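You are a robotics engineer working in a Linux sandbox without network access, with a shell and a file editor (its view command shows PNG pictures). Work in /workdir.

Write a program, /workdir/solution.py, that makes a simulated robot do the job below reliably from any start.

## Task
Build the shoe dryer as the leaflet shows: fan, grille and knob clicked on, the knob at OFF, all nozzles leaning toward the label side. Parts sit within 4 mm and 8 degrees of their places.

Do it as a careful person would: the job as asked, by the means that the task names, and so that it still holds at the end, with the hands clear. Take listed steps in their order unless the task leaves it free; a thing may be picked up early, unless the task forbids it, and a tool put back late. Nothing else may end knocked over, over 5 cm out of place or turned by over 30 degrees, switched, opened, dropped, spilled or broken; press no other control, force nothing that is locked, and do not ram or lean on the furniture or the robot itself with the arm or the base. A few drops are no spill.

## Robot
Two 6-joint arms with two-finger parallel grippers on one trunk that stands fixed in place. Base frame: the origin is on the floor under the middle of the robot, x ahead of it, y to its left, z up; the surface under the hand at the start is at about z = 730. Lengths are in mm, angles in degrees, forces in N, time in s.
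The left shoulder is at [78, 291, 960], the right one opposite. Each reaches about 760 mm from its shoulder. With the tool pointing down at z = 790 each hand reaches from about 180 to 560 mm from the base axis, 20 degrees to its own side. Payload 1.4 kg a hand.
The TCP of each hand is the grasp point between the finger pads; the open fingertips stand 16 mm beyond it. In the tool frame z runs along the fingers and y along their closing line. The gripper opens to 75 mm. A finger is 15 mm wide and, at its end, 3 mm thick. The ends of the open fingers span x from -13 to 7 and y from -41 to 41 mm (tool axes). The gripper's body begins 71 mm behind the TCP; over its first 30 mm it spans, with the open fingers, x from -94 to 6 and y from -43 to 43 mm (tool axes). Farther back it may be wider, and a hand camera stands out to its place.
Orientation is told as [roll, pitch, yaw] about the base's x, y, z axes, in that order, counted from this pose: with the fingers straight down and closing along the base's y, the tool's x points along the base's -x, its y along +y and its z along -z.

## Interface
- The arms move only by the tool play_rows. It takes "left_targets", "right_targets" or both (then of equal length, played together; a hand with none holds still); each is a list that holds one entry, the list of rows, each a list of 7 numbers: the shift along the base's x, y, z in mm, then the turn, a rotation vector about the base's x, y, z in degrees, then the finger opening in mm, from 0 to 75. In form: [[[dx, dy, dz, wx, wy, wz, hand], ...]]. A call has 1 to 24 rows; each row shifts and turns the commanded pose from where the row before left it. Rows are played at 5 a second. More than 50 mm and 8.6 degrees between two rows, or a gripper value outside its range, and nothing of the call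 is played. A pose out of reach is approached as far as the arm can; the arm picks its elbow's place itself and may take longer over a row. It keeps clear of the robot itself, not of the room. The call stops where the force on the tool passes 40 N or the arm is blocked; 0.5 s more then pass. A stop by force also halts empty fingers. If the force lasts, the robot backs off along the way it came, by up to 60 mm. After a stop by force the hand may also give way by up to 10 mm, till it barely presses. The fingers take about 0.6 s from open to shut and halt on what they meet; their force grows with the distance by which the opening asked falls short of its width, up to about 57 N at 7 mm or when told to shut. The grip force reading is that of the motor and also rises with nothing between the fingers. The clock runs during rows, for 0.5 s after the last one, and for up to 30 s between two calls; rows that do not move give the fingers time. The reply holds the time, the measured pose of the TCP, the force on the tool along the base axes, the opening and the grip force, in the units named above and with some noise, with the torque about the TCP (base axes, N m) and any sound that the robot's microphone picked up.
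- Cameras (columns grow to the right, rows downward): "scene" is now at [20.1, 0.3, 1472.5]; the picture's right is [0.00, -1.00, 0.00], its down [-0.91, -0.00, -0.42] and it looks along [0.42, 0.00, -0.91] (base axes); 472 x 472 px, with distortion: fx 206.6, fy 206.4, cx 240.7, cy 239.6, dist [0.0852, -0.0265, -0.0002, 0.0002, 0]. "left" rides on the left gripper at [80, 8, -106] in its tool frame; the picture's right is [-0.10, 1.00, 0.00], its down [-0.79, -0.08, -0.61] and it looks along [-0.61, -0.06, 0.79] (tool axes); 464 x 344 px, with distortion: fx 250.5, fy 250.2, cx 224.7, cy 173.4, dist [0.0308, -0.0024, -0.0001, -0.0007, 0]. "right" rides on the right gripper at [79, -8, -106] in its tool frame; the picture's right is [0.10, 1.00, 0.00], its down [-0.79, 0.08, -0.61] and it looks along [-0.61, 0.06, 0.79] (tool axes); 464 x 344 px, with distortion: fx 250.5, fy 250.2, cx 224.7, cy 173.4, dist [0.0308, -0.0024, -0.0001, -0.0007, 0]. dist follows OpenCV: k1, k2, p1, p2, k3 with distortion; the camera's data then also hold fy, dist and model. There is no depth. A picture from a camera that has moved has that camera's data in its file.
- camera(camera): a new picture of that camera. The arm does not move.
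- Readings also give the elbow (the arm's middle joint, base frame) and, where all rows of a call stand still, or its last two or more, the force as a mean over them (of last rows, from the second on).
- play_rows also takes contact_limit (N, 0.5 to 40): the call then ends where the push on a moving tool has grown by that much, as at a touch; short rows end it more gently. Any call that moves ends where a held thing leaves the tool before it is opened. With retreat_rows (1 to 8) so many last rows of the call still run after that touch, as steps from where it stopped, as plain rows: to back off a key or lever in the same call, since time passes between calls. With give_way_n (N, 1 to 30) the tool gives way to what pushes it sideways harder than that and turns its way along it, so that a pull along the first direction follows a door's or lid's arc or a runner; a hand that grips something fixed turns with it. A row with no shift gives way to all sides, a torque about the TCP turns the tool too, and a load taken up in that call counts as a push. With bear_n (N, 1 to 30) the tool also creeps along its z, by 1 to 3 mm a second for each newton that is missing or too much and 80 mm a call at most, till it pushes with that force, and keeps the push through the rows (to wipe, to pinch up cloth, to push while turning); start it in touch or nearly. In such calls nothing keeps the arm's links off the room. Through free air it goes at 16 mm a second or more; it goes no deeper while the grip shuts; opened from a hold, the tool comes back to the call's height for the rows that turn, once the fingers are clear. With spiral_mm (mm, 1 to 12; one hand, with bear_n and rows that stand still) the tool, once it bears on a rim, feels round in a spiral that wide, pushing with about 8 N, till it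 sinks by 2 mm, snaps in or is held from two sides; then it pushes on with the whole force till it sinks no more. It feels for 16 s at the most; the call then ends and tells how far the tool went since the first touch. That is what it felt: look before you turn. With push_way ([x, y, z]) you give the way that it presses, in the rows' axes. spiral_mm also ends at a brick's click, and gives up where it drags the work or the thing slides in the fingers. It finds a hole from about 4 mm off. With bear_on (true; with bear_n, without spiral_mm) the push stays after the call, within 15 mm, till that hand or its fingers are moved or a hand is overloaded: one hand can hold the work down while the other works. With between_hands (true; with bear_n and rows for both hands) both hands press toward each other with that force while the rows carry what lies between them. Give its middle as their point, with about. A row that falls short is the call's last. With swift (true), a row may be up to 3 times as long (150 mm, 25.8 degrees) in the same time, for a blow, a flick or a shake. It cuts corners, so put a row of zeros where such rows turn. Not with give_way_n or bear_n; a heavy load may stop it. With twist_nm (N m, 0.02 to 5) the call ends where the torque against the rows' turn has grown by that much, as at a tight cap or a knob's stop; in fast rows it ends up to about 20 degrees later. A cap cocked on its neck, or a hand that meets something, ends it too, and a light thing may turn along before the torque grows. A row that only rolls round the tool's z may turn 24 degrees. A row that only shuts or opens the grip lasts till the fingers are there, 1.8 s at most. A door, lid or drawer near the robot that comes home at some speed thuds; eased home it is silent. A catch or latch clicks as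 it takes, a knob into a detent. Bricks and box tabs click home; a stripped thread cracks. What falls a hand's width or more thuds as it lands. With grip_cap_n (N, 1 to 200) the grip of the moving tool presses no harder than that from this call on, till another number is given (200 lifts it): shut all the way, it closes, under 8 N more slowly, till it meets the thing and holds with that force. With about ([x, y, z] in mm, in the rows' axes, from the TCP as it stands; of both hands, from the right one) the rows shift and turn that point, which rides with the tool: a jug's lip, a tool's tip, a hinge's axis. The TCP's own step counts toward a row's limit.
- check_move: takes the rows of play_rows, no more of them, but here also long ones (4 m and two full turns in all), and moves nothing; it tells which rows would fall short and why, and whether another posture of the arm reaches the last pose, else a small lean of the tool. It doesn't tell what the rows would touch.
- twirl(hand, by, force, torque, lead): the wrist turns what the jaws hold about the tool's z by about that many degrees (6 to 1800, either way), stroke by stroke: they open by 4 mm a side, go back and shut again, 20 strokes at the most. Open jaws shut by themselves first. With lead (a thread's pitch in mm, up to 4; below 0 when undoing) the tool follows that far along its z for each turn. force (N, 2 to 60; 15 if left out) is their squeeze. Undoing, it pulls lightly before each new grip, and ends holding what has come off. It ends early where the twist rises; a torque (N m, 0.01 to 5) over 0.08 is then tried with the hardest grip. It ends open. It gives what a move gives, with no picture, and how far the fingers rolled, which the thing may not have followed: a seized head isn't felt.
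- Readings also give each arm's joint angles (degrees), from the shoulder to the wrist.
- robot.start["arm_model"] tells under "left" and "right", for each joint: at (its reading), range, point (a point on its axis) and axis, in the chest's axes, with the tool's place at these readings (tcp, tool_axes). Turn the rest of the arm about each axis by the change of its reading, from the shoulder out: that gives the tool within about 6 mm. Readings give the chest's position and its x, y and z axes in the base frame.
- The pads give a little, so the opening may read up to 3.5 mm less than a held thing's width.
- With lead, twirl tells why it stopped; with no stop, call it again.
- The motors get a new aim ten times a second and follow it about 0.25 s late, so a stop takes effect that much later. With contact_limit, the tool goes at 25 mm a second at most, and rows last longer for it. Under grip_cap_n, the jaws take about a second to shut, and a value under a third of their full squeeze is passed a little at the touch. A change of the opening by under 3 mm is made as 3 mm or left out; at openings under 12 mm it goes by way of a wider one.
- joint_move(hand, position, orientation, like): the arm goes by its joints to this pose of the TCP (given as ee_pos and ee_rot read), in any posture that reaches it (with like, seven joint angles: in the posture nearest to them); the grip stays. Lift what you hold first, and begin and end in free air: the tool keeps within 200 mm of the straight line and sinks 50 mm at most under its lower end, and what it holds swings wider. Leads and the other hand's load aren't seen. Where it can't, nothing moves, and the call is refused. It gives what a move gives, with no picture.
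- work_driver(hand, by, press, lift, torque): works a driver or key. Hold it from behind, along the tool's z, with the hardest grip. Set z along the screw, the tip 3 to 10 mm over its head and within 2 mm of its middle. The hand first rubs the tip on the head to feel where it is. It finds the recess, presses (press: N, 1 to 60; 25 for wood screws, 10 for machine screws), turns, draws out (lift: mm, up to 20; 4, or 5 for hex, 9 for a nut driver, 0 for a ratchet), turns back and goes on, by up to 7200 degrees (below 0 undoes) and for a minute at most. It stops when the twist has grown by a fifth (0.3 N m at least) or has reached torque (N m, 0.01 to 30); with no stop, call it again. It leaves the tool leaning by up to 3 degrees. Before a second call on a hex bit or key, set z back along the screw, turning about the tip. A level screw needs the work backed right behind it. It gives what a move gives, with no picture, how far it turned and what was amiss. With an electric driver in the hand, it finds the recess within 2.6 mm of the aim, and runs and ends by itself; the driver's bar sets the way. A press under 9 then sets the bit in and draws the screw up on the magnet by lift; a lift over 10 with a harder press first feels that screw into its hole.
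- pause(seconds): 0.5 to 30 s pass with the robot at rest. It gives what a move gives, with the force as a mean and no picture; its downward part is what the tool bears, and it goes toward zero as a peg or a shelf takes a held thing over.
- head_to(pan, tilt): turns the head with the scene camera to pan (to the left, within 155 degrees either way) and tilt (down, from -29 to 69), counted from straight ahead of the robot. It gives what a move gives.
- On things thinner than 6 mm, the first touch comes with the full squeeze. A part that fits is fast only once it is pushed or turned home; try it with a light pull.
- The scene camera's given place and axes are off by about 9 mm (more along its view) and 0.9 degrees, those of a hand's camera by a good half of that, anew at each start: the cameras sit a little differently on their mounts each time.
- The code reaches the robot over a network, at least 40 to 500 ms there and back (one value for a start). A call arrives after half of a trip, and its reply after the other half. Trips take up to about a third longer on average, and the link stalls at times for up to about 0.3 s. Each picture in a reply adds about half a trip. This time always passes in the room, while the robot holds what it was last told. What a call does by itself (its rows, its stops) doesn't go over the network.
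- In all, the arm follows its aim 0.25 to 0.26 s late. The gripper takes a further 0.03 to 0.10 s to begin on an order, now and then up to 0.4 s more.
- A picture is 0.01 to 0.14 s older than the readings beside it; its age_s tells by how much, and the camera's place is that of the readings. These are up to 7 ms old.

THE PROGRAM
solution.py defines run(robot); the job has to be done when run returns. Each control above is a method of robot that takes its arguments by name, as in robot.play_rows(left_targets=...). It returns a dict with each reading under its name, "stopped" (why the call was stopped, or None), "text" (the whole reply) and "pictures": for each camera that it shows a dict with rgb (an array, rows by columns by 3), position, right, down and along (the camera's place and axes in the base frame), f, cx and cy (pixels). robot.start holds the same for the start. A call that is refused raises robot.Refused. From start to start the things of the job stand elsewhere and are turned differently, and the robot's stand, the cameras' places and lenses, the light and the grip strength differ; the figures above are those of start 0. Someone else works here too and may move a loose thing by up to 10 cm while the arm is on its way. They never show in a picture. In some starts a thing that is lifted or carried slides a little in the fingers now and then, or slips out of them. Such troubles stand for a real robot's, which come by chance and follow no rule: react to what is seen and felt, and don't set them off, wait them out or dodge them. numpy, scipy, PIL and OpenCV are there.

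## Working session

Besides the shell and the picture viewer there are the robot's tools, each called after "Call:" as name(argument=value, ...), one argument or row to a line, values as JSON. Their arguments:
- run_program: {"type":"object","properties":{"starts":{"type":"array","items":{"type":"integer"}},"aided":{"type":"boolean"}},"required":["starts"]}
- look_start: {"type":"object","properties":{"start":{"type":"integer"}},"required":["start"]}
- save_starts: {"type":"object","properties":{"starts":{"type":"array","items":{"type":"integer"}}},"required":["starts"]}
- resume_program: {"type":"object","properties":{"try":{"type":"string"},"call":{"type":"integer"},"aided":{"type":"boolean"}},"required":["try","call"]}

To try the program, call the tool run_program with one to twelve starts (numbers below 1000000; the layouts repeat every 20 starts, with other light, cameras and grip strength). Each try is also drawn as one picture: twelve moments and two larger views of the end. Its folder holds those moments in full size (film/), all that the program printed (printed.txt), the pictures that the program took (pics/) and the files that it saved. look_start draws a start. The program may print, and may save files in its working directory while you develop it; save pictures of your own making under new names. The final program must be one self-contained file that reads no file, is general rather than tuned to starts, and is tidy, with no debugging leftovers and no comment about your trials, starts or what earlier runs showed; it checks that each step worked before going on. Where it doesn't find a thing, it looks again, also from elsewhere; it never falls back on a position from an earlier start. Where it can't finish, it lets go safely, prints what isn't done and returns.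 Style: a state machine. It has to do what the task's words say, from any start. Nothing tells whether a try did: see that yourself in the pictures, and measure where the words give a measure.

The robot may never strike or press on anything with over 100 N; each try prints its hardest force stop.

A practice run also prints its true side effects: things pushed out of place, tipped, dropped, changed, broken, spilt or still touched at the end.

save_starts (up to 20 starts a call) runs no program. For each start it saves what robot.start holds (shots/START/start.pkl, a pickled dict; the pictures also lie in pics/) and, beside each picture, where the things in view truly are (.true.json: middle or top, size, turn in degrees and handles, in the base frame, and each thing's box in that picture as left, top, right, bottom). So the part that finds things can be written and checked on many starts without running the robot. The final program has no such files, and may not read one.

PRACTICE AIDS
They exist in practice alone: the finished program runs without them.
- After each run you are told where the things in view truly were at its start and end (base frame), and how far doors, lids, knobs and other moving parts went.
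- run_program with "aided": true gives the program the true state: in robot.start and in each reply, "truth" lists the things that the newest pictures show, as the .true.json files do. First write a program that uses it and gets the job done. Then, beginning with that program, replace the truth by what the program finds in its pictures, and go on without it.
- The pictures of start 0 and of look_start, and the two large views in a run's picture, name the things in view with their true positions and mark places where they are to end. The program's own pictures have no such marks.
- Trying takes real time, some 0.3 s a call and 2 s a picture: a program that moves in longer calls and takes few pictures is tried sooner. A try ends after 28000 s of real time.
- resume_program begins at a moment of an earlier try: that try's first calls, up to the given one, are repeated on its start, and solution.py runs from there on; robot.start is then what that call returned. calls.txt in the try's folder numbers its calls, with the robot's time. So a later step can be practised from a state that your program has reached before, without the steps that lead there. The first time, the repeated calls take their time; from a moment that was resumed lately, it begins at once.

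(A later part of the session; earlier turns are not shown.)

```bash
cd /workdir; cat src/l_job.py src/z_dev.py
```

```text
# ---------------------------------------------------------------- the state machine

State = enum.Enum("State", "CALIBRATE FIND CHOOSE PICK CARRY PUT_DOWN INSERT CHECK RECOVER INSPECT FINISH DONE")


class Job:
    """Each state is a method of the same name that returns the next state; a setback leads to RECOVER."""

    SETBACKS_PER_SEAT = 9
    SETBACKS_IN_ALL = 40

    def __init__(self, robot):
        self.rng = np.random.default_rng(0)
        self.rig = Rig(robot.start)
        self.world = World(self.rig)
        self.arms = {side: Arm(robot, self.world, side, self.rng) for side in SIDE}
        self.eyes = Eyes(robot, self.world, self.arms, self.rng)
        self.hands = Hands(self.world, self.arms, self.eyes)
        self.refused = robot.Refused
        self.steps = leaflet_steps()
        self.seats = [seat for step in self.steps for seat in step]
        self.world.parts = [Part(kind) for kind in KINDS for seat in self.seats if seat.kind is kind]
        self.state, self.setbacks, self.calibrated, self.searches = State.CALIBRATE, 0, False, 0
        self.seat = self.part = self.leg = None
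        self.pictures, self.shunned = [], []

    def run(self):
        while self.state is not State.DONE:
            note(self)  # DEV
            try:
                self.state = getattr(self, self.state.name.lower())()
            except (Setback, self.refused) as setback:
                print(f"{self.state.name}: {setback}")
                self.setbacks += 1
                over = self.setbacks > self.SETBACKS_IN_ALL or self.state is State.FINISH
                self.state = State.DONE if self.state is State.FINISH else State.FINISH if over else State.RECOVER
        for seat in self.seats:
            if seat.part is None:
                print(f"Not done: a {seat.kind.name} is not fitted.")

    @property
    def busy_arm(self):
        return next((arm for arm in self.arms.values() if arm.held), None)

    def lost_parts(self):
        return [part for part in self.world.parts if part.T is None and not (self.busy_arm and self.busy_arm.held.part is part)]

    def park(self):
        for arm in self.arms.values():
            arm.park()

    def overview(self):
        """With both arms out of the way, sees whether the base and the loose parts are where they were."""
        self.park()
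        picture = self.eyes.shoot("scene")
        if self.eyes.learn(picture)["base"] is False:
            print('  base lost', picture.notes)  # DEV
            self.eyes.find_base(picture)
        self.eyes.miss_parts(picture)
        return picture

    def calibrate(self):
        self.park()
        picture, found = self.eyes.find_fixtures()
        if not (found["base"] and found["board"]):
            self.eyes.robot.head_to(pan=float(self.rng.uniform(-15, 15)), tilt=float(self.rng.uniform(55, 68)))
            raise Setback("the base and the board are not seen")
        self.pictures = []
        for side, arm in self.arms.items():
            arm.set_opening(FULL_OPENING)
            pictures = self.eyes.survey(side)
            arm.park()
            if len(pictures) < 4:
                raise Setback(f"the {side} camera is not calibrated")
            self.pictures += pictures
        self.eyes.review([*self.pictures, picture])
        self.calibrated = True
        return State.FIND

    def find(self):
        """Looks from near at everything that could be a lost part; the hands keep high meanwhile."""
        self.world.unknown_below = self.rig.level + 150
        self.searches += 1
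        rough = Search(self.eyes, [*self.pictures, self.overview()])
        for arm in self.arms.values():
            arm.set_opening(FULL_OPENING)
        lost = self.lost_parts()
        targets = [part.last_seen for part in lost if part.last_seen is not None]
        for colour in Search.COLOURS:
            count = sum(part.kind.colour == colour for part in lost)
            targets += list(rough.spots(colour, 55, count + min(count, 2)))
        if self.searches > 1:
            targets += list(self.rng.permutation(move(self.rig.place("board"), box((-400, -220, 220, 400), (-90, 80, 220), [20])))[:6])
        print('  targets', np.round(targets).astype(int).tolist(), file=LOG)  # DEV
        self.pictures = self.eyes.scan(np.reshape(targets, (-1, 3)))
        search = Search(self.eyes, [*self.pictures, self.overview()])
        dump(self, search.pictures)  # DEV
        for part in self.lost_parts():
            search.locate(part)
            part.last_seen = None
            if part.kind is KNOB and part.T is not None:
                self.eyes.orient_knob(part, self.pictures)
        self.pictures = []
        if self.lost_parts() and self.searches < 3:
            return State.FIND
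        self.world.unknown_below, self.searches = 0, 0
        return State.CHOOSE

    def choose(self):
        """Chooses the next seat of the leaflet's present step, a part for it, and a grip."""
        self.overview()
        seats = next(([seat for seat in step if seat.part is None] for step in self.steps if not all(seat.part for seat in step)), [])
        if any(part.last_seen is not None for part in self.lost_parts()):
            return State.FIND
        if not seats:
            return State.INSPECT
        base, options = self.rig.place("base"), []
        for seat in seats:
            loose = [part for part in self.world.parts if part.kind is seat.kind and part.T is not None and part.fitted is None]
            alike = [other for other in seats if other.kind is seat.kind]
            loose.sort(key=lambda part: part.centre[1])
            alike.sort(key=lambda other: (base @ other.T)[1, 3])
            crossed = [len(loose) > 1 and rank != alike.index(seat) for rank in range(len(loose))]
            options += [(seat.setbacks // 3 + cross - (base @ seat.T)[0, 3] / 1000, seat, part) for part, cross in zip(loose, crossed)]
        for _, seat, part in sorted(options, key=lambda option: option[0]):
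            if seat.setbacks < self.SETBACKS_PER_SEAT:
                route = Route(self.world, part, base @ seat.T, seat.depth, shunned=self.shunned)
                if route.leg:
                    print('  ', seat.kind.name, round(float(route.leg.cost), 1), route.chain)  # DEV
                    self.seat, self.part, self.leg = seat, part, route.leg
                    return State.PICK
        if self.lost_parts() and self.setbacks < self.SETBACKS_IN_ALL:
            self.setbacks += 12
            return State.FIND
        return State.FINISH

    def pick(self):
        self.hands.pick(self.part, self.leg)
        return State.CARRY

    def carry(self):
        """Decides, for the grip as it really is, whether the part goes home or is first put down."""
        arm, seat = self.busy_arm, self.seat
        route = Route(self.world, self.part, self.rig.place("base") @ seat.T, seat.depth, arm.held, self.shunned)
        if route.leg is None or seat.setbacks >= self.SETBACKS_PER_SEAT:
            return State.FINISH
        self.leg = route.leg
        return State.INSERT if self.leg.final else State.PUT_DOWN

    def put_down(self):
        self.seat.setbacks += 1
        self.hands.put_down(self.busy_arm, self.leg.target)
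        return State.CHOOSE

    def insert(self):
        self.hands.insert(self.busy_arm, self.seat, self.leg.target)
        return State.CHECK

    def check(self):
        """Sees whether the part has stayed in its seat."""
        part, seat = self.part, self.seat
        picture = self.eyes.shoot(self.leg.side)
        self.eyes.learn(picture, ["base"])
        there = self.eyes.refit(picture, part, 1, 1, 2, 2, 2, 2)
        if not there and seat.kind is not FAN:
            part.lose()
            raise Setback(f"the {part.kind.name} has not stayed in its seat")
        if not self.accept(seat, part):
            raise Setback(f"the {part.kind.name} does not sit right")
        self.shunned = []
        return State.CHOOSE

    def accept(self, seat, part):
        """Counts a part as fitted if its pose is near enough to its seat."""
        seen = inv(self.rig.place("base")) @ part.T
        ideal = part.kind.spun_like(part.kind.nearest_twin(seat.T, seen), seen)
        shift, turn = norm(move(seen, part.kind.centre) - move(ideal, part.kind.centre)), norm(step_between(ideal, seen)[3:])
        print('   seated', part.kind.name, (move(seen, part.kind.centre) - move(ideal, part.kind.centre)).round(1), step_between(ideal, seen)[3:].round(1))  # DEV
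        seat.part, part.fitted = (part, ideal) if shift < 3.8 and turn < 6 else (None, None)
        self.world.carry_fitted()
        return seat.part is not None

    def recover(self):
        if not self.calibrated:
            return State.CALIBRATE
        if self.leg:
            self.seat.setbacks += 1
            self.shunned.append((self.leg.side, (self.leg.target if self.busy_arm else self.leg.source) @ self.leg.grip))
        if self.busy_arm:
            self.hands.check_hold(self.busy_arm, 2, 0.4, 2, 2, 6, 2)
            return State.CARRY
        self.leg = None
        if any(part.last_seen is not None for part in self.lost_parts()):
            return State.FIND
        return State.CHOOSE

    def inspect(self):
        return State.FINISH

    def finish(self):
        self.park()
        return State.DONE


def run(robot):
    robot = Counted(robot)  # DEV
    if resumed(robot): return  # DEV
    Job(robot).run()
# DEV{
SHOTS = []


def show(picture, items, label):
    sc = 2
    im = (255 * (picture.raw[..., ::-1] / 255.) ** .7).astype(np.uint8)
    im = cv2.resize(im, None, fx=sc, fy=sc, interpolation=cv2.INTER_CUBIC)
    for meshes, T in items:
        M = Match(picture, meshes, T, 2, [(m, U) for ms, U in items if ms is not meshes for m in ms[:1]], spacing=4)
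        uv = (picture.pixel(move(T, M.points)) + .5) * sc - .5
        for u, o in zip(uv, (abs(M.miss(T)) < 1) & (M.weight > .15)):
            cv2.circle(im, (int(round(u[0])), int(round(u[1]))), 1, (0, 255, 0) if o else (0, 0, 255), -1)
    if picture.camera != 'scene':
        im = cv2.rotate(im, cv2.ROTATE_180)
    label = '%03d %s' % (len(SHOTS), label)
    cv2.putText(im, label, (4, 24), 0, .9, (0, 255, 255), 2)
    print('    shot', label, file=LOG)
    if ROBOT: cv2.imwrite('dbg_%03d.jpg' % len(SHOTS), im)
    SHOTS.append(label)


import copyreg, pickle, re, os, time
np.set_printoptions(precision=2, suppress=True, linewidth=200)


def kind_named(name):
    return next(k for k in globals().values() if isinstance(k, Kind) and k.name == name)


copyreg.pickle(Kind, lambda k: (kind_named, (k.name,)))


class Counted:
    def __init__(self, robot, calls=0):
        self.robot, self.calls, self.start, self.Refused = robot, calls, robot.start, robot.Refused

    def __getattr__(self, name):
        if name.startswith('__') or name == 'robot':

        def call(**kw):
            self.calls += 1
            self.last = getattr(self.robot, name)(**kw)
            return self.last
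        return call

    def __reduce__(self):
        return the_robot, (self.calls,)


ROBOT = []


def the_robot(calls):
    if ROBOT:
        ROBOT[0].calls = calls
        return ROBOT[0]


class Log:
    def write(self, text):
        if ROBOT:
            with open('log.txt', 'a') as f:
                f.write(text)


LOG = Log()
_print = print


def print(*a, file=None):
    _print(*a, file=LOG)
    if file is None:
        _print(*a)


def strip(pictures):
    out = [copy.copy(p) for p in pictures]
    for p in out:
        p.image = p.tones = p.bright = None
    return out


def revive(pictures, white):
    for p in pictures:
        p.image = cv2.GaussianBlur(p.raw.astype(np.float32), (0, 0), .7)
        p.shade(white[p.camera])
    return pictures


def save(obj, name):
    import sys
    module = sys.modules.setdefault(__name__, type(sys)(__name__))
    module.__dict__.update({k: v for k, v in globals().items() if not k.startswith('__')})
    pickle.dump(obj, open(name, 'wb'))


def note(job):
    robot = ROBOT[0]
    print(robot.calls, job.state.name, max(a.reply['time_s'] for a in job.arms.values()), file=LOG)
    if job.state.name in ('FIND', 'CHOOSE', 'INSERT', 'PUT_DOWN', 'INSPECT'):
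        twin = copy.copy(job)
        twin.refused, twin.pictures = None, strip(job.pictures)
        for a in job.arms.values():
            a.reply = {k: v for k, v in a.reply.items() if k != 'pictures'}
        save(twin, 'state%d.pkl' % robot.calls)


def dump(job, pictures):
    save((job.world, job.eyes.white, strip(pictures)), 'find%d.pkl' % ROBOT[0].calls)


class Unpickler(pickle.Unpickler):
    def find_class(self, module, name):
        return globals()[name] if name in globals() and not module.startswith(('numpy', 'scipy', 'builtins')) else super().find_class(module, name)


def load(name):
    return Unpickler(open(name, 'rb')).load()


def resumed(robot):
    ROBOT[:] = [robot]
    name = open('/workdir/dev/resume.txt').read().strip()
    if name and robot.start['time_s'] > 0:
        job = load('/workdir/runs/' + name)
        job.refused = robot.Refused
        revive(job.pictures, job.eyes.white)
        job.run()
        return True
# DEV}
```

```bash
cd /workdir; cat src/i_eyes.py
```

```text
# ---------------------------------------------------------------- looking


class Eyes:
    """Takes pictures, masks the robot in them, and keeps the calibration up to date from them."""

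    def __init__(self, robot, world, arms, rng):
        self.robot, self.world, self.rig, self.arms, self.rng = robot, world, world.rig, arms, rng
        self.white = {}

    def shoot(self, camera):
        picture = Picture(camera, self.robot.camera(camera=camera)["pictures"][camera])
        picture.postures = {side: arm.joints for side, arm in self.arms.items() if side != camera}
        if camera in SIDE:
            picture.opening = self.arms[camera].width
            picture.joints = inverse(camera, picture.told @ inv(self.rig.told_mount[camera]))
        self.prepare(picture)
        return picture

    def prepare(self, picture):
        """Gives a picture its best known pose, its mask and its tones."""
        picture.T = self.rig.camera(picture)
        edges = [np.linspace(a, b, 40) for a, b in itertools.combinations(TRUNK.verts, 2)]
        blind = picture.cover(inv(picture.T), [np.vstack(edges)])
        for side, q in picture.postures.items():
            hand = move(self.rig.tool(side, q), [(-30, y, z) for y in (-35, 35) for z in (-15, -70)] + [(-44, 0, -150), (70, 0, -112)])
            blind |= picture.cover_beads(*self.rig.links(side, q)) | picture.cover_beads(hand, np.full(len(hand), 60))
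        if picture.camera in SIDE:
            blind |= picture.cover(inv(self.rig.mount[picture.camera]), gripper_pieces(picture.opening), grow=3)
        picture.blind = blind
        if picture.camera in self.white:
            picture.shade(self.white[picture.camera])

    def balance(self, picture):
        """Takes a camera's white from the top of the base."""
        top = box(np.arange(-110, 111, 10), np.arange(-60, 61, 10), [BASE_TOP])
        self.white[picture.camera] = picture.white_at(move(self.rig.place("base"), top))
        picture.shade(self.white[picture.camera])

    def screens(self, picture, skip=()):
        """The meshes that can hide things in a picture, posed in its camera."""
        back = inv(picture.T)
        found = [(FIXTURES[name].meshes[0], back @ self.rig.place(name)) for name in ("base", "board") if name not in skip]
        return found + [(part.kind.meshes[0], back @ part.T) for part in self.world.parts
                        if part.T is not None and part not in skip]

    def learn(self, picture, names=("base", "board"), more=()):
        """Updates the calibration from the fixtures in a picture; tells for each whether it fitted."""
        self.rig.drift(picture)
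        results = {}
        for name in names:
            results[name] = self.rig.observe(picture, name, [*self.screens(picture, [name]), *more], self.rng)
            picture.T = self.rig.camera(picture)
            self.world.carry_fitted()
            if results[name] is not None: picture.notes = getattr(picture, 'notes', []) + [(results[name], *self.rig.note)]  # DEV
        return results

    def fit_loose(self, kind, T, pictures, skip=()):
        """Fits a loose part near T to the nearest pictures that show it; returns how well, and its pose."""
        views, shares = [], []
        for picture in sorted(pictures, key=lambda picture: norm(picture.T[:3, 3] - T[:3, 3])):
            screens = self.screens(picture, skip)
            shown, share = coverage(picture, kind, T, screens)
            if shown > 0.45 and len(views) < 5:
                views.append((picture, inv(picture.T), screens, 0.8))
                shares.append(share)
        if not views:
            return 0.0, T
        fit = Fit(views, kind.meshes, T, spread_in_room(T, kind.centre, 6, 6, 4, 10, 10, 12), (6, 4, 3, 2, 2))
        rest, askew = kind.nearest_rest(fit.T)
        rest = self.world.grounded(kind, rest)
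        if askew < 12 and abs(rest[2, 3] - fit.T[2, 3]) < 6:
            flat = Fit(views, kind.meshes, rest, spread_in_room(rest, kind.centre, 3, 3, 0.8, 0.5, 0.5, 6), (3, 2, 2))
            fit = flat if flat.quality > fit.quality - 0.05 else fit
        share = np.mean([coverage(picture, kind, fit.T, screens)[1] for picture, _, screens, _ in views])
        floating = abs(self.world.grounded(kind, fit.T)[2, 3] - fit.T[2, 3])
        return fit.quality * ramp(share, 0.35, 0.75) * ramp(floating, 22, 5) * ramp(fit.count, 0, 60), fit.T

    def refit(self, picture, part, *doubt):
        """Fits a part anew where it should be, within shifts and turns along the room's axes; tells whether it is there."""
        kind, screens, back = part.kind, self.screens(picture, [part]), inv(picture.T)
        doubt, views = spread_in_room(part.T, kind.centre, *doubt), [(picture, back, screens, 0.01)]
        fit = Fit(views, kind.meshes, part.T, doubt, (6, 4, 3, 2, 2))
        if fit.quality < 0.65:
            start = picture.T @ search_pose(picture, kind.meshes, back @ part.T, 3 * doubt, self.rng)
            fit = max(fit, Fit(views, kind.meshes, start, 3 * doubt, (6, 4, 3, 2, 2), part.T), key=lambda fit: fit.quality)
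        there = fit.quality > 0.4 and coverage(picture, kind, fit.T, screens)[1] > 0.55
        print('    refit', kind.name, there, fit.count, round(fit.quality, 2), step_between(part.T, fit.T).round(1), file=LOG)  # DEV
        show(picture, [(kind.meshes, back @ fit.T)], kind.name)  # DEV
        if there:
            part.T = with_line(fit.T, [picture])[0] if kind is KNOB else fit.T
        return there

    def see_hold(self, arm, *doubt):
        """Fits the held part anew in a picture of its hand; returns that picture, or None if the part is not there."""
        picture, hold = self.shoot(arm.side), arm.held
        kind, back = hold.part.kind, inv(self.rig.mount[arm.side])
        views, pads = [(picture, back, (), 0.01)], move(inv(hold.T), (0, 0, 9))
        fit = Fit(views, kind.meshes, hold.T, spread_in_room(hold.T, pads, *doubt), (6, 4, 3, 2, 2))
        if fit.quality < 0.7:
            wide = spread_in_room(hold.T, pads, 5, 0.4, 5, 3, 16, 3)
            start = inv(back) @ search_pose(picture, kind.meshes, back @ hold.T, wide, self.rng)
            other = Fit(views, kind.meshes, start, wide, (6, 4, 3, 2, 2), hold.T)
            fit = other if other.quality > fit.quality + 0.08 else fit
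        print('    hold', fit.count, round(fit.quality, 2), step_between(hold.T, fit.T).round(1), file=LOG)  # DEV
        if fit.quality < 0.3 and coverage(picture, kind, picture.T @ back @ fit.T, ())[1] < 0.6:
            show(picture, [(kind.meshes, back @ fit.T)], 'not held')  # DEV
            return None
        hold.T = fit.T
        if kind is KNOB:
            hold.T = inv(picture.T @ back) @ with_line(picture.T @ back @ fit.T, [picture])[0]
        return picture

    def miss_parts(self, picture):
        """Loses the loose parts that a picture should show and does not."""
        for part in self.world.parts:
            if part.T is not None and part.fitted is None:
                shown, share = coverage(picture, part.kind, part.T, self.screens(picture, [part]))
                if shown > 0.6 and share < 0.4:
                    print('  gone', part.kind.name, picture.camera, round(shown, 2), round(share, 2))  # DEV
                    part.lose()

    def orient_knob(self, knob, pictures):
        """Finds which end of the knob bears the line, and where it points; an unseen line is on the lower end."""
        ends = sorted((knob.T, knob.T @ pose(rx(180), KNOB.height * UP)), key=lambda T: -T[2, 2])
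        for looked_at in (None, *(end for end in ends if end[2, 2] > -0.5)):
            for side in sorted(SIDE, key=lambda side: -SIDE[side] * knob.centre[1]) if looked_at is not None else ():
                self.arms[OTHER[side]].park()
                if self.arms[side].go_view(knob.centre, (200, 400), lambda _, cameras: norm(cameras[:, :3, 3] - knob.centre) / 10
                                           + angle_between(cameras[:, :3, 3] - knob.centre, looked_at[:3, 2]), (25, 88), [knob, "board"]):
                    pictures = [*pictures, self.shoot(side)]
                    self.learn(pictures[-1])
                    break
            T, contrast = max((with_line(end, pictures) for end in ends), key=lambda reading: reading[1])
            if contrast > LINE_CONTRAST:
                knob.T = T
                return
        knob.T = ends[1]

    def find_base(self, picture):
        """Finds the base anew in a picture of the scene camera, unless it turns out to be where it was."""
        state, doubt = self.rig.state.copy(), self.rig.doubt.copy()
        self.rig.put("base", search_base(picture, self.rig.level))
        self.world.carry_fitted()
        if not self.learn(picture, ["base"])["base"]:
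            self.rig.state, self.rig.doubt = state, doubt
            self.world.carry_fitted()

    def scan(self, targets, wanted=3):
        """Near pictures that show each target from several directions."""
        pictures, ways = [], [[] for _ in targets]

        def novelty(i, eyes):
            return np.min([*(angle_between(eyes - targets[i], way) for way in ways[i]), np.full(len(eyes), 50)], 0)

        def cost(postures, cameras):
            eyes, points = cameras[:, :3, 3], move(inv(cameras), targets)
            x, y = points[..., 0] / points[..., 2], points[..., 1] / points[..., 2]
            worth = ((abs(x) < 0.65) & (abs(y + 0.28) < 0.25) & (points[..., 2] > 0)) * ramp(norm(points), 430, 230)
            gain = sum(worth[:, i] * novelty(i, eyes) * (1 + (i == index)) for i in range(len(targets)) if len(ways[i]) < wanted)
            return 0.05 * norm(postures - arm.joints) - gain

        for index in np.argsort(-targets[:, 1]):
            sides = sorted(SIDE, key=lambda side: -SIDE[side] * targets[index, 1])
            for _ in range(wanted):
                for arm in map(self.arms.get, sides if len(ways[index]) < wanted else ()):
                    self.arms[OTHER[arm.side]].park()
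                    if arm.go_view(targets[index], (200, 420), cost, (38, 88), ["board"]):
                        picture = self.shoot(arm.side)
                        self.learn(picture)
                        self.miss_parts(picture)
                        pictures.append(picture)
                        eye = picture.T[:3, 3]
                        shown = picture.sees(picture.project(targets), 22) & (norm(targets - eye) < 400)
                        for i in np.flatnonzero(shown & ~behind_base(self.rig, eye, targets)):
                            ways[i] += [eye - targets[i]] * int(novelty(i, eye[None])[0] > 18)
                        break
        return pictures

    def find_fixtures(self):
        """Finds the base, the board and the leaflet in a new picture of the scene camera."""
        picture = self.shoot("scene")
        middle = plan_points(self.rig.level + BASE_TOP)[40:150:2, 100:280:2].reshape(-1, 3)
        uv = picture.project(middle)
        colours = picture.sample(picture.image, uv[None])[0][picture.sees(uv)]
        picture.shade(np.median(colours[np.argsort(colours.min(1))[-len(colours) // 20:]], 0))
        self.rig.put("base", search_base(picture, self.rig.level))
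        self.balance(picture)
        self.rig.put("board", search_board(picture, self.rig.level))
        self.rig.put("leaflet", search_leaflet(picture, self.rig.level))
        results = self.learn(picture, ("board", "base", "leaflet"))
        self.world.table = search_table(picture, self.rig.level, self.rig.place("board"))
        return picture, results

    def survey(self, side):
        """Pictures of the base and of this arm's half of the table, from postures that differ widely."""
        arm, pictures = self.arms[side], []
        base, board = self.rig.place("base")[:3, 3], self.rig.place("board")[:3, 3]
        spots = [(-110, 60), (-90, 260), (-60, 440), (130, 420), (170, 200), (20, 250)]
        targets = [base + BASE_TOP * UP] * 3 + [board + [x, y * SIDE[side], 25] for x, y in spots]

        def cost(postures, cameras):
            novelty = [norm((postures - picture.joints) * [1, 1, 1, 1, 1, 0.6]) for picture in pictures]
            return norm(cameras[:, :3, 3] - target) / 6 + 0.1 * abs(postures[:, 5]) - np.min([*novelty, np.full(len(cameras), 55)], 0)

        for target in targets:
            if not arm.go_view(target, (220, 460), cost, (40, 88), skip=["base", "board"]):
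                continue
            picture = self.shoot(side)
            if not pictures:
                self.balance(picture)
                if not self.rig.fit_mount(side, [picture], self.rng):
                    continue
                self.prepare(picture)
            self.learn(picture)
            pictures.append(picture)
        return pictures

    def review(self, pictures):
        """Goes through the survey's pictures once more, now that the estimates are close."""
        for picture in pictures:
            self.rig.last_joints = {side: np.full(6, 1e3) for side in SIDE}
            self.prepare(picture)
            self.learn(picture, ("board", "base", "leaflet") if picture.camera == "scene" else ("base", "board"))
```

```bash
cd /workdir; cat src/k_hands.py src/i_find.py
```

```text
# ---------------------------------------------------------------- handling parts

# Where to aim in successive tries, in mm along the camera's view and across it.
SEARCH_PATTERN = [(0, 0), (2, 0), (-2, 0), (0, 2), (0, -2), (3.6, 0), (-3.6, 0)]
# For the grille: the heading of its low side from the camera's view, and how far it is set off that way.
HOOKS = [(0, 1.8), (180, 1.8), (90, 1.8), (270, 1.8), (0, 2.8), (180, 2.8), (45, 1.0), (225, 1.0)]
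HOOK_TILT = 6.5


class Hands:
    """Picks parts up, puts them down and fits them."""

    def __init__(self, world, arms, eyes):
        self.world, self.rig, self.arms, self.eyes = world, world.rig, arms, eyes

    def _sight(self, arm, part, *doubt):
        picture = self.eyes.shoot(arm.side)
        self.eyes.learn(picture)
        if not self.eyes.refit(picture, part, *doubt):
            part.lose()
            raise Setback(f"the {part.kind.name} is not where it was")
        return picture

    def pick(self, part, leg):
        arm = self.arms[leg.side]
        part.T = leg.source
        arm.set_opening(leg.width + PICK_GAP, grip_cap_n=part.kind.squeeze)
        arm.travel(part.T @ leg.grip @ BACK_OFF)
        self.eyes.miss_parts(self._sight(arm, part, 3, 3, 1.2, 1.5, 1.5, 4))
        if part.T is None or any(other.T is None and other.last_seen is not None for other in self.world.parts):
            raise Setback("something has been moved")
        grip = part.kind.spun_like(part.T, leg.source, True) @ leg.grip
        try:
            arm.creep(grip @ pose(p=(0, 0, -34)), grip[:3, 2], within=1.5)
            arm.creep(grip, grip[:3, 2], stride=8)
            self._sight(arm, part, 1.5, 1.5, 0.8, 1, 1, 1.5)
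            arm.set_opening(0, rows=6)
            print('    width', arm.width, round(leg.width, 1), step_between(arm.tool, grip).round(1), file=LOG)  # DEV
            if abs(arm.width + 1 - leg.width) > 4:
                part.lose()
                raise Setback(f"the fingers did not close on the {part.kind.name}")
        except Setback:
            arm.set_opening(leg.width + PICK_GAP, rows=4)
            arm.creep(arm.tool @ BACK_OFF, -grip[:3, 2], stride=10, within=3)
            raise
        T = inv(arm.tool) @ part.T
        middle = move(inv(arm.tool) @ part.kind.spun_like(part.T, leg.source, True) @ leg.grip, (0, 0, 9))
        arm.held = Hold(arm.side, part, shifted(T, -middle * [0, 1, 0]), arm.width)
        part.T = part.fitted = None
        arm.creep(shifted(arm.tool, LIFT * UP), UP, stride=7, within=3)
        self.check_hold(arm, 1.5, 0.4, 1.5, 2.5, 3, 2.5)

    def check_hold(self, arm, *doubt):
        """Makes sure by feel and sight that the part is still in the hand; returns the picture."""
        hold = arm.held
        picture = self.eyes.see_hold(arm, *doubt) if arm.width > min(hold.width - 4, hold.width * 0.6) else None
        if picture is None:
            hold.part.last_seen = move(arm.tool @ hold.T, hold.part.kind.centre)
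            hold.part.last_seen[2] = self.world.ground(hold.part.last_seen[None])[0] + 10
            arm.held = None
            arm.set_opening(hold.width + RELEASE_GAP, rows=4)
            raise Setback(f"the {hold.part.kind.name} has slipped out")
        return picture

    def _within_reach(self, arm, goal):
        """Refuses a tool pose that the arm cannot take freely with its present grip."""
        gap = self.world.clearance(arm.side, goal[None], arm.width + RELEASE_GAP, self.world.solids())[0]
        if self.rig.reach(arm.side, goal)[1] < 0.5 or gap < -2.5:
            raise Setback("the part has shifted too far in the fingers")

    def release(self, arm):
        """Lets go and backs off; the part is then taken to lie where it was held."""
        hold, tool = arm.held, arm.tool
        hold.part.T, arm.held = tool @ hold.T, None
        arm.set_opening(hold.width + 1 + RELEASE_GAP, rows=4)
        arm.creep(tool @ BACK_OFF, -tool[:3, 2], within=3)
        return hold.part

    def put_down(self, arm, target):
        hold = arm.held
        arm.travel(shifted(target, LIFT * UP) @ inv(hold.T))
        self.eyes.learn(self.check_hold(arm, 0.8, 0.3, 0.8, 1, 2, 1), more=[self._held_screen(arm)])
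        goal, point = hold.part.kind.spun_like(target, arm.tool @ hold.T) @ inv(hold.T), move(hold.T, hold.part.kind.centre)
        self._within_reach(arm, goal)
        arm.creep(shifted(goal, 9 * UP), point=point, within=1.5)
        plunge = Plunge(arm, goal, point)
        plunge.sink(5)
        plunge.push(1.5)
        self._sight(arm, self.release(arm), 3, 3, 1.5, 4, 4, 4)

    def _held_screen(self, arm):
        return arm.held.part.kind.meshes[0], inv(self.rig.mount[arm.side]) @ arm.held.T

    def _line_up(self, arm, seat, twin):
        """Sees the held part and its seat in one picture; returns the tool's pose at which the part is home."""
        picture, hold = self.check_hold(arm, 0.7, 0.3, 0.7, 1, 2, 1), arm.held
        screen = self._held_screen(arm)
        if self.eyes.learn(picture, ["base"], [screen])["base"] is False:
            self.rig.loosen("base", 6)
            if self.eyes.learn(picture, ["base"], [screen])["base"] is False:
                raise Setback("the base is not where it was")
        print('    base', getattr(picture, 'notes', None), file=LOG)  # DEV
        home, items = self.rig.place("base") @ seat.T @ twin, []
        if seat.kind.colour == "orange":
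            tube = seat.under.part
            views = [(picture, inv(picture.T), [screen, *self.eyes.screens(picture, [tube])], 0.01)]
            fit = Fit(views, tube.kind.meshes, tube.T, spread_in_room(tube.T, tube.kind.centre, 1.2, 1.2, 0.6, 1, 1, 1), (6, 4, 3, 2, 2))
            mouth = move(home, SPIGOT * UP)
            print('    tube', fit.count, round(fit.quality, 2), (move(fit.T @ inv(tube.T), mouth) - mouth).round(1), file=LOG)  # DEV
            items = [(tube.kind.meshes, inv(picture.T) @ fit.T)]  # DEV
            if fit.quality > 0.4:
                home = shifted(home, move(fit.T @ inv(tube.T), mouth) - mouth)
        show(picture, [(seat.kind.meshes, screen[1]), (FIXTURES["base"].meshes, inv(picture.T) @ self.rig.place("base")), *items], 'hover')  # DEV
        goal = seat.kind.spun_like(home, arm.tool @ hold.T) @ inv(hold.T)
        self._within_reach(arm, goal)
        return goal

    def _hover(self, arm, seat, twin):
        """Brings the held part to just over its seat."""
        for _ in range(4):
            goal, point = self._line_up(arm, seat, twin), arm.held.T[:3, 3]
            hover = shifted(goal, (seat.depth + 8) * UP)
            if norm(move(hover, point) - move(arm.tool, point)) < 5 and norm(step_between(hover, arm.tool)[3:]) < 3:
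                break
            arm.creep(shifted(hover, max(move(arm.tool, point)[2] - move(hover, point)[2] - 4, 0) * UP), point=point, within=2)
            arm.creep(hover, point=point, stride=8)
        return goal, point

    def _enter(self, arm, seat, goal, point, aside):
        """Lowers the part straight into its seat."""
        goal = shifted(goal, aside)
        arm.creep(shifted(goal, (seat.catch + 7) * UP), point=point)
        plunge = Plunge(arm, goal, point)
        plunge.sink(seat.catch + 3)
        plunge.push(3)
        plunge.push(5)
        return plunge

    def _hook(self, arm, seat, goal, point, way, offset):
        """Tilts a cap, hooks its low side over the rim, draws it against the rim and levels it."""
        middle = move(goal, point)
        tilted = pose(rotm(np.cross(UP, way) * HOOK_TILT), middle + offset * way) @ pose(p=-middle) @ goal
        arm.creep(shifted(tilted, (seat.depth + 5) * UP), point=point)
        plunge = Plunge(arm, tilted, point)
        plunge.sink(seat.catch + 4)
        plunge.goal = shifted(tilted, -offset * way)
        plunge.push(2, -3 * way)
        plunge.push(3, -4 * way)
        plunge.goal = shifted(goal, plunge.offset * [1, 1, 0] - plunge.trim)
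        plunge.push(3, -2.5 * way)
        plunge.push(5)
        return plunge

    @staticmethod
    def _press_home(seat, plunge):
        """Pushes on a part that has found its way in; tells whether it is home."""
        height = plunge.height
        if height > seat.catch - (3.2 if seat.catch > 6 else 1.2) and not plunge.clicked:
            return False
        for load in {FILTER: (), FAN: range(9, 34, 4), KNOB: range(9, 34, 4), GRILLE: range(9, 34, 4)}.get(seat.kind, (8, 11, 14, 18)):
            if plunge.clicked or plunge.push(load) or plunge.arm.force[2] > 33:
                break
            height = plunge.height + 0.14 * (load - 5)
            if not seat.clicks and height < 1.5 and load > 10:
                break
        return plunge.clicked if seat.clicks else height < 3

    def insert(self, arm, seat, target):
        """Fits the held part into its seat and lets go of it."""
        twin = inv(self.rig.place("base") @ seat.T) @ target
        arm.travel(shifted(target, (seat.depth + LIFT) * UP) @ inv(arm.held.T))
        for first, second in HOOKS if seat.kind is GRILLE else SEARCH_PATTERN:
            goal, point = self._hover(arm, seat, twin)
            view = rz(heading(move(goal, point) - (goal @ self.rig.mount[arm.side])[:3, 3]))
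            if seat.kind is GRILLE:
                plunge = self._hook(arm, seat, goal, point, view @ rz(first)[:, 0], second)
            else:
                plunge = self._enter(arm, seat, goal, point, view @ (first, second, 0))
            home = self._press_home(seat, plunge)
            print('   try', (first, second), home, plunge.offset.round(1), plunge.load)  # DEV
            plunge.ease()
            self.rig.loosen("base", 0.7)
            if home or not plunge.rise(seat.depth + 6):
                return self.release(arm)
        arm.creep(shifted(arm.tool, 15 * UP), UP, within=3)
        raise Setback(f"the {seat.kind.name} does not go in")
# ---------------------------------------------------------------- finding parts

LINE_CONTRAST = 0.3


def behind_base(rig, eye, points):
    """Which points the base hides from an eye."""
    back = inv(rig.place("base"))
    eye, rays = move(back, eye), move(back, points) - move(back, eye)
    crossings = (np.array([(-139, -84, 0), (139, 84, BASE_TOP - 1)]) - eye)[:, None] / np.where(abs(rays) < 1e-6, 1e-6, rays)
    return np.maximum(crossings.min(0).max(-1), 0) < np.minimum(crossings.max(0).min(-1), 1)


def coverage(picture, kind, T, screens):
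    """How many points of a part a picture could show, and the share of them that has its colour."""
    points = move(inv(picture.T) @ T, kind.skin)
    uv = picture.pixel(points)
    shown = picture.sees(uv) & (points[:, 2] > 20)
    for mesh, place in screens:
        back = inv(place)
        shown[shown] = ~mesh.hides(back[:3, 3], move(back, points[shown]))
    return shown.mean(), picture.sample(picture.tones[kind.colour], uv[None])[0][shown].sum() / max(shown.sum(), 1)


def with_line(T, pictures):
    """A knob's pose turned so that its y axis lies along the white line on its top, and that line's contrast."""
    turns, excess, weights = np.arange(-180, 180, 2), 0.0, 0.0
    rays = move(T, np.linspace((0, 3.5, KNOB.height), (0, 10, KNOB.height), 9) @ rz(-turns))
    for picture in pictures:
        eye, uv = move(inv(T), picture.T[:3, 3]) - KNOB.height * UP, picture.project(rays)
        shown = picture.sees(uv)
        if angle_between(eye, UP) < 74 and shown.mean() > 0.7:
            light, weight = picture.sample(picture.bright, uv), eye[2] / norm(eye) ** 3
            excess = excess + weight * ((light - np.median(light)) * shown).mean(1) / (np.median(light) + 0.1)
            weights += weight
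    contrast = np.max(excess) / weights if weights else 0.0
    if contrast < LINE_CONTRAST:
        return T, contrast
    peak = np.maximum(excess - excess.max() / 2, 0) * (abs((turns - turns[excess.argmax()] + 180) % 360 - 180) < 40)
    print('    line', round(contrast, 2), heading(peak @ rz(turns)[:, :2, 0]).round(1), file=LOG)  # DEV
    return T @ pose(rz(heading(peak @ rz(turns)[:, :2, 0]))), contrast


class Search:
    """Finds loose parts in calibrated pictures: votes of their colour in space propose poses, edges decide."""

    CELL = 5.0
    LOW = np.array([160.0, -660.0, TABLE_LEVEL - 3])
    SHAPE = (132, 264, 31)
    COLOURS = ("dark", "orange", "blue")

    def __init__(self, eyes, pictures):
        self.eyes, self.world, self.rng, self.pictures = eyes, eyes.world, eyes.rng, pictures
        cells = self.LOW + self.CELL * np.indices(self.SHAPE).reshape(3, -1).T
        self.cells = cells[(cells[:, 2] > self.world.ground(cells) - 3) & (self.world.table.distance(cells) < 10)]
        hits, misses = np.zeros((len(self.cells), 3)), np.zeros(len(self.cells))
        for picture in sorted(pictures, key=lambda picture: picture.camera != "scene"):
            shown, tones, plain = self._tones(picture)
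            hits[shown] += tones * np.where(plain[:, None], 1, (0.15, 0.7, 0.7))
            misses[shown] += 1 - tones.max(1)
            alive = misses < 2.8
            self.cells, hits, misses = self.cells[alive], hits[alive], misses[alive]
        self.index = tuple(np.round((self.cells - self.LOW) / self.CELL).astype(int).T)
        self.low = abs(self.cells[:, 2] - self.world.ground(self.cells) - 10) < 2.6
        self.votes = np.zeros((3, *self.SHAPE), np.float32)
        self.votes[(slice(None), *self.index)] = hits.T / (hits.max(1) + 2.5 * misses + 0.3)
        for _, T, hull in self.world.solids(["board", "base"]):
            self._clear(T, hull)

    def _tones(self, picture):
        """The cells that a picture shows, their tones there, and whether the ground behind them is plain."""
        rig, back = self.world.rig, inv(picture.T)
        known = [move(part.T, hull.verts) for part in self.world.parts if part.T is not None for hull in part.kind.hulls]
        points = move(back, self.cells)
        shown = np.flatnonzero((points[:, 2] > 40) & (abs(points[:, :2]).max(1) < 1.3 * points[:, 2]))
        uv = picture.pixel(points[shown])
        inside = picture.sees(uv)
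        shown, (u, v) = shown[inside], np.round(uv[inside]).astype(int).T
        free = (picture.cover(back, known)[v, u] == 0) & ~behind_base(rig, picture.T[:3, 3], self.cells[shown])
        shown, u, v = shown[free], u[free], v[free]
        base = back @ rig.place("base")
        holes = [oval(26, 26, BASE_TOP, *at) for at in (WELL, *LARGE_SOCKETS, *SMALL_SOCKETS)]
        busy = picture.cover(base, [FIXTURES["base"].hulls[0].verts], 2) > picture.cover(base, [rounded(135, 80, 20, BASE_TOP)])
        busy |= (picture.cover(base, holes) | picture.cover(back @ rig.place("leaflet"), [LEAFLET_CORNERS.reshape(-1, 3)])) > 0
        plain = ~busy[v, u] & (self.world.table.distance(picture.on_level(np.c_[u, v], rig.level) + UP) < -4)
        return shown, np.dstack([picture.tones[colour] for colour in self.COLOURS])[v, u], plain

    def _clear(self, T, hull):
        corners = move(T, hull.verts)
        near = np.flatnonzero(((self.cells > corners.min(0) - 5) & (self.cells < corners.max(0) + 5)).all(1))
        near = near[hull.distance(move(inv(T), self.cells[near])) < 4]
        self.votes[(slice(None), *(index[near] for index in self.index))] = 0

    def _scores(self, kind, poses, count=None):
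        volume = self.votes[self.COLOURS.index(kind.colour)]
        places = (np.moveaxis((move(poses, points[:count]) - self.LOW) / self.CELL, -1, 0) for points in (kind.skin, kind.halo))
        skin, halo = (ndimage.map_coordinates(volume, at, order=1, mode="nearest") for at in places)
        return skin.mean(-1) - 0.9 * halo.mean(-1)

    def _refine(self, kind, T):
        """The best pose on the ground near T, tilted only where that pays."""
        best = np.zeros((1, 6))
        for scale in (1, 0.7, 0.45, 0.25):
            tilting = self.rng.random((200, 1)) < 0.4
            noise = self.rng.normal(size=(200, 6)) * scale * np.where(tilting, (4, 4, 0, 14, 14, 8), (5, 5, 0, 0, 0, 14))
            steps = np.vstack([best, best[self.rng.integers(len(best), size=200)] + noise])
            poses = self.world.grounded(kind, stepped(T @ pose(p=kind.centre), steps) @ pose(p=-kind.centre))
            scores = self._scores(kind, poses) - 0.03 * np.tanh(norm(steps[:, 3:5]) / 6)
            order = np.argsort(-scores)
            best = steps[order[:8]]
        return scores[order[0]], poses[order[0]]

    def spots(self, colour, gap, count):
        """Places just over the ground where a colour has more votes than all around, the clearest first."""
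        volume = self.votes[self.COLOURS.index(colour)]
        contrast = ndimage.uniform_filter(volume, (3, 3, 1)) - ndimage.uniform_filter(volume, (19, 19, 1))
        contrast = contrast[self.index] * self.low
        spots, found = self.cells[contrast > 0.25][np.argsort(-contrast[contrast > 0.25])], []
        while len(spots) and len(found) < count:
            found.append(spots[0])
            spots = spots[norm(spots - spots[0]) > gap]
        return np.reshape(found, (-1, 3))

    def proposals(self, kind):
        """For place after place, the likeliest first, the poses that a part may have there."""
        spots = self.spots(kind.colour, 6, 400)
        spots[:, 2] = self.world.ground(spots)
        spins = [SPINS[:1 if len(kind.alike) > 4 and abs(rest[2, 2]) > 0.99 else None] @ rest for rest in kind.rests]
        poses = (pose(p=spots)[:, None] @ np.concatenate(spins)).reshape(-1, 4, 4)
        scores, centres = self._scores(kind, poses, 28), move(poses, [kind.centre])[:, 0]
        while len(poses) and scores.max() > 0.2:
            near = norm(centres - centres[scores.argmax()]) < 12 + kind.radius / 2
            local = self.world.grounded(kind, poses[near])
            merits, found = self._scores(kind, local), []
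            for wanted in [*np.unique(np.round(local[:, 2, :3], 2), axis=0), None, None]:
                choice = merits if wanted is None else np.where(norm(local[:, 2, :3] - wanted) < 0.1, merits, -9)
                if choice.max() > -9:
                    T = local[choice.argmax()]
                    found.append(self._refine(kind, T))
                    merits[kind.same(local, T, 99, 50)] = -9
            found.sort(key=lambda entry: -entry[0])
            yield [T for i, (score, T) in enumerate(found)
                   if score > max(found[0][0] - 0.2, 0.2) and not any(kind.same(U, T, 6, 15) for _, U in found[:i])]
            poses, scores, centres = poses[~near], scores[~near], centres[~near]

    def locate(self, part):
        """Gives a part the best pose that the pictures bear out, if there is one."""
        kind, results = part.kind, [(0, None)]
        for poses in itertools.islice(self.proposals(kind), 4):
            results += [self.eyes.fit_loose(kind, T, self.pictures) for T in poses]
            quality, T = max(results, key=lambda result: result[0])
            if quality > 0.7:
                break
        quality, T = max(results, key=lambda result: result[0])
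        print('   ', kind.name, [round(float(r[0]), 2) for r in results[1:]], None if T is None else move(T, kind.centre).round(), file=LOG)  # DEV
        if quality > 0.52:
            part.T = T
            for hull in kind.hulls:
                self._clear(T, hull)
```

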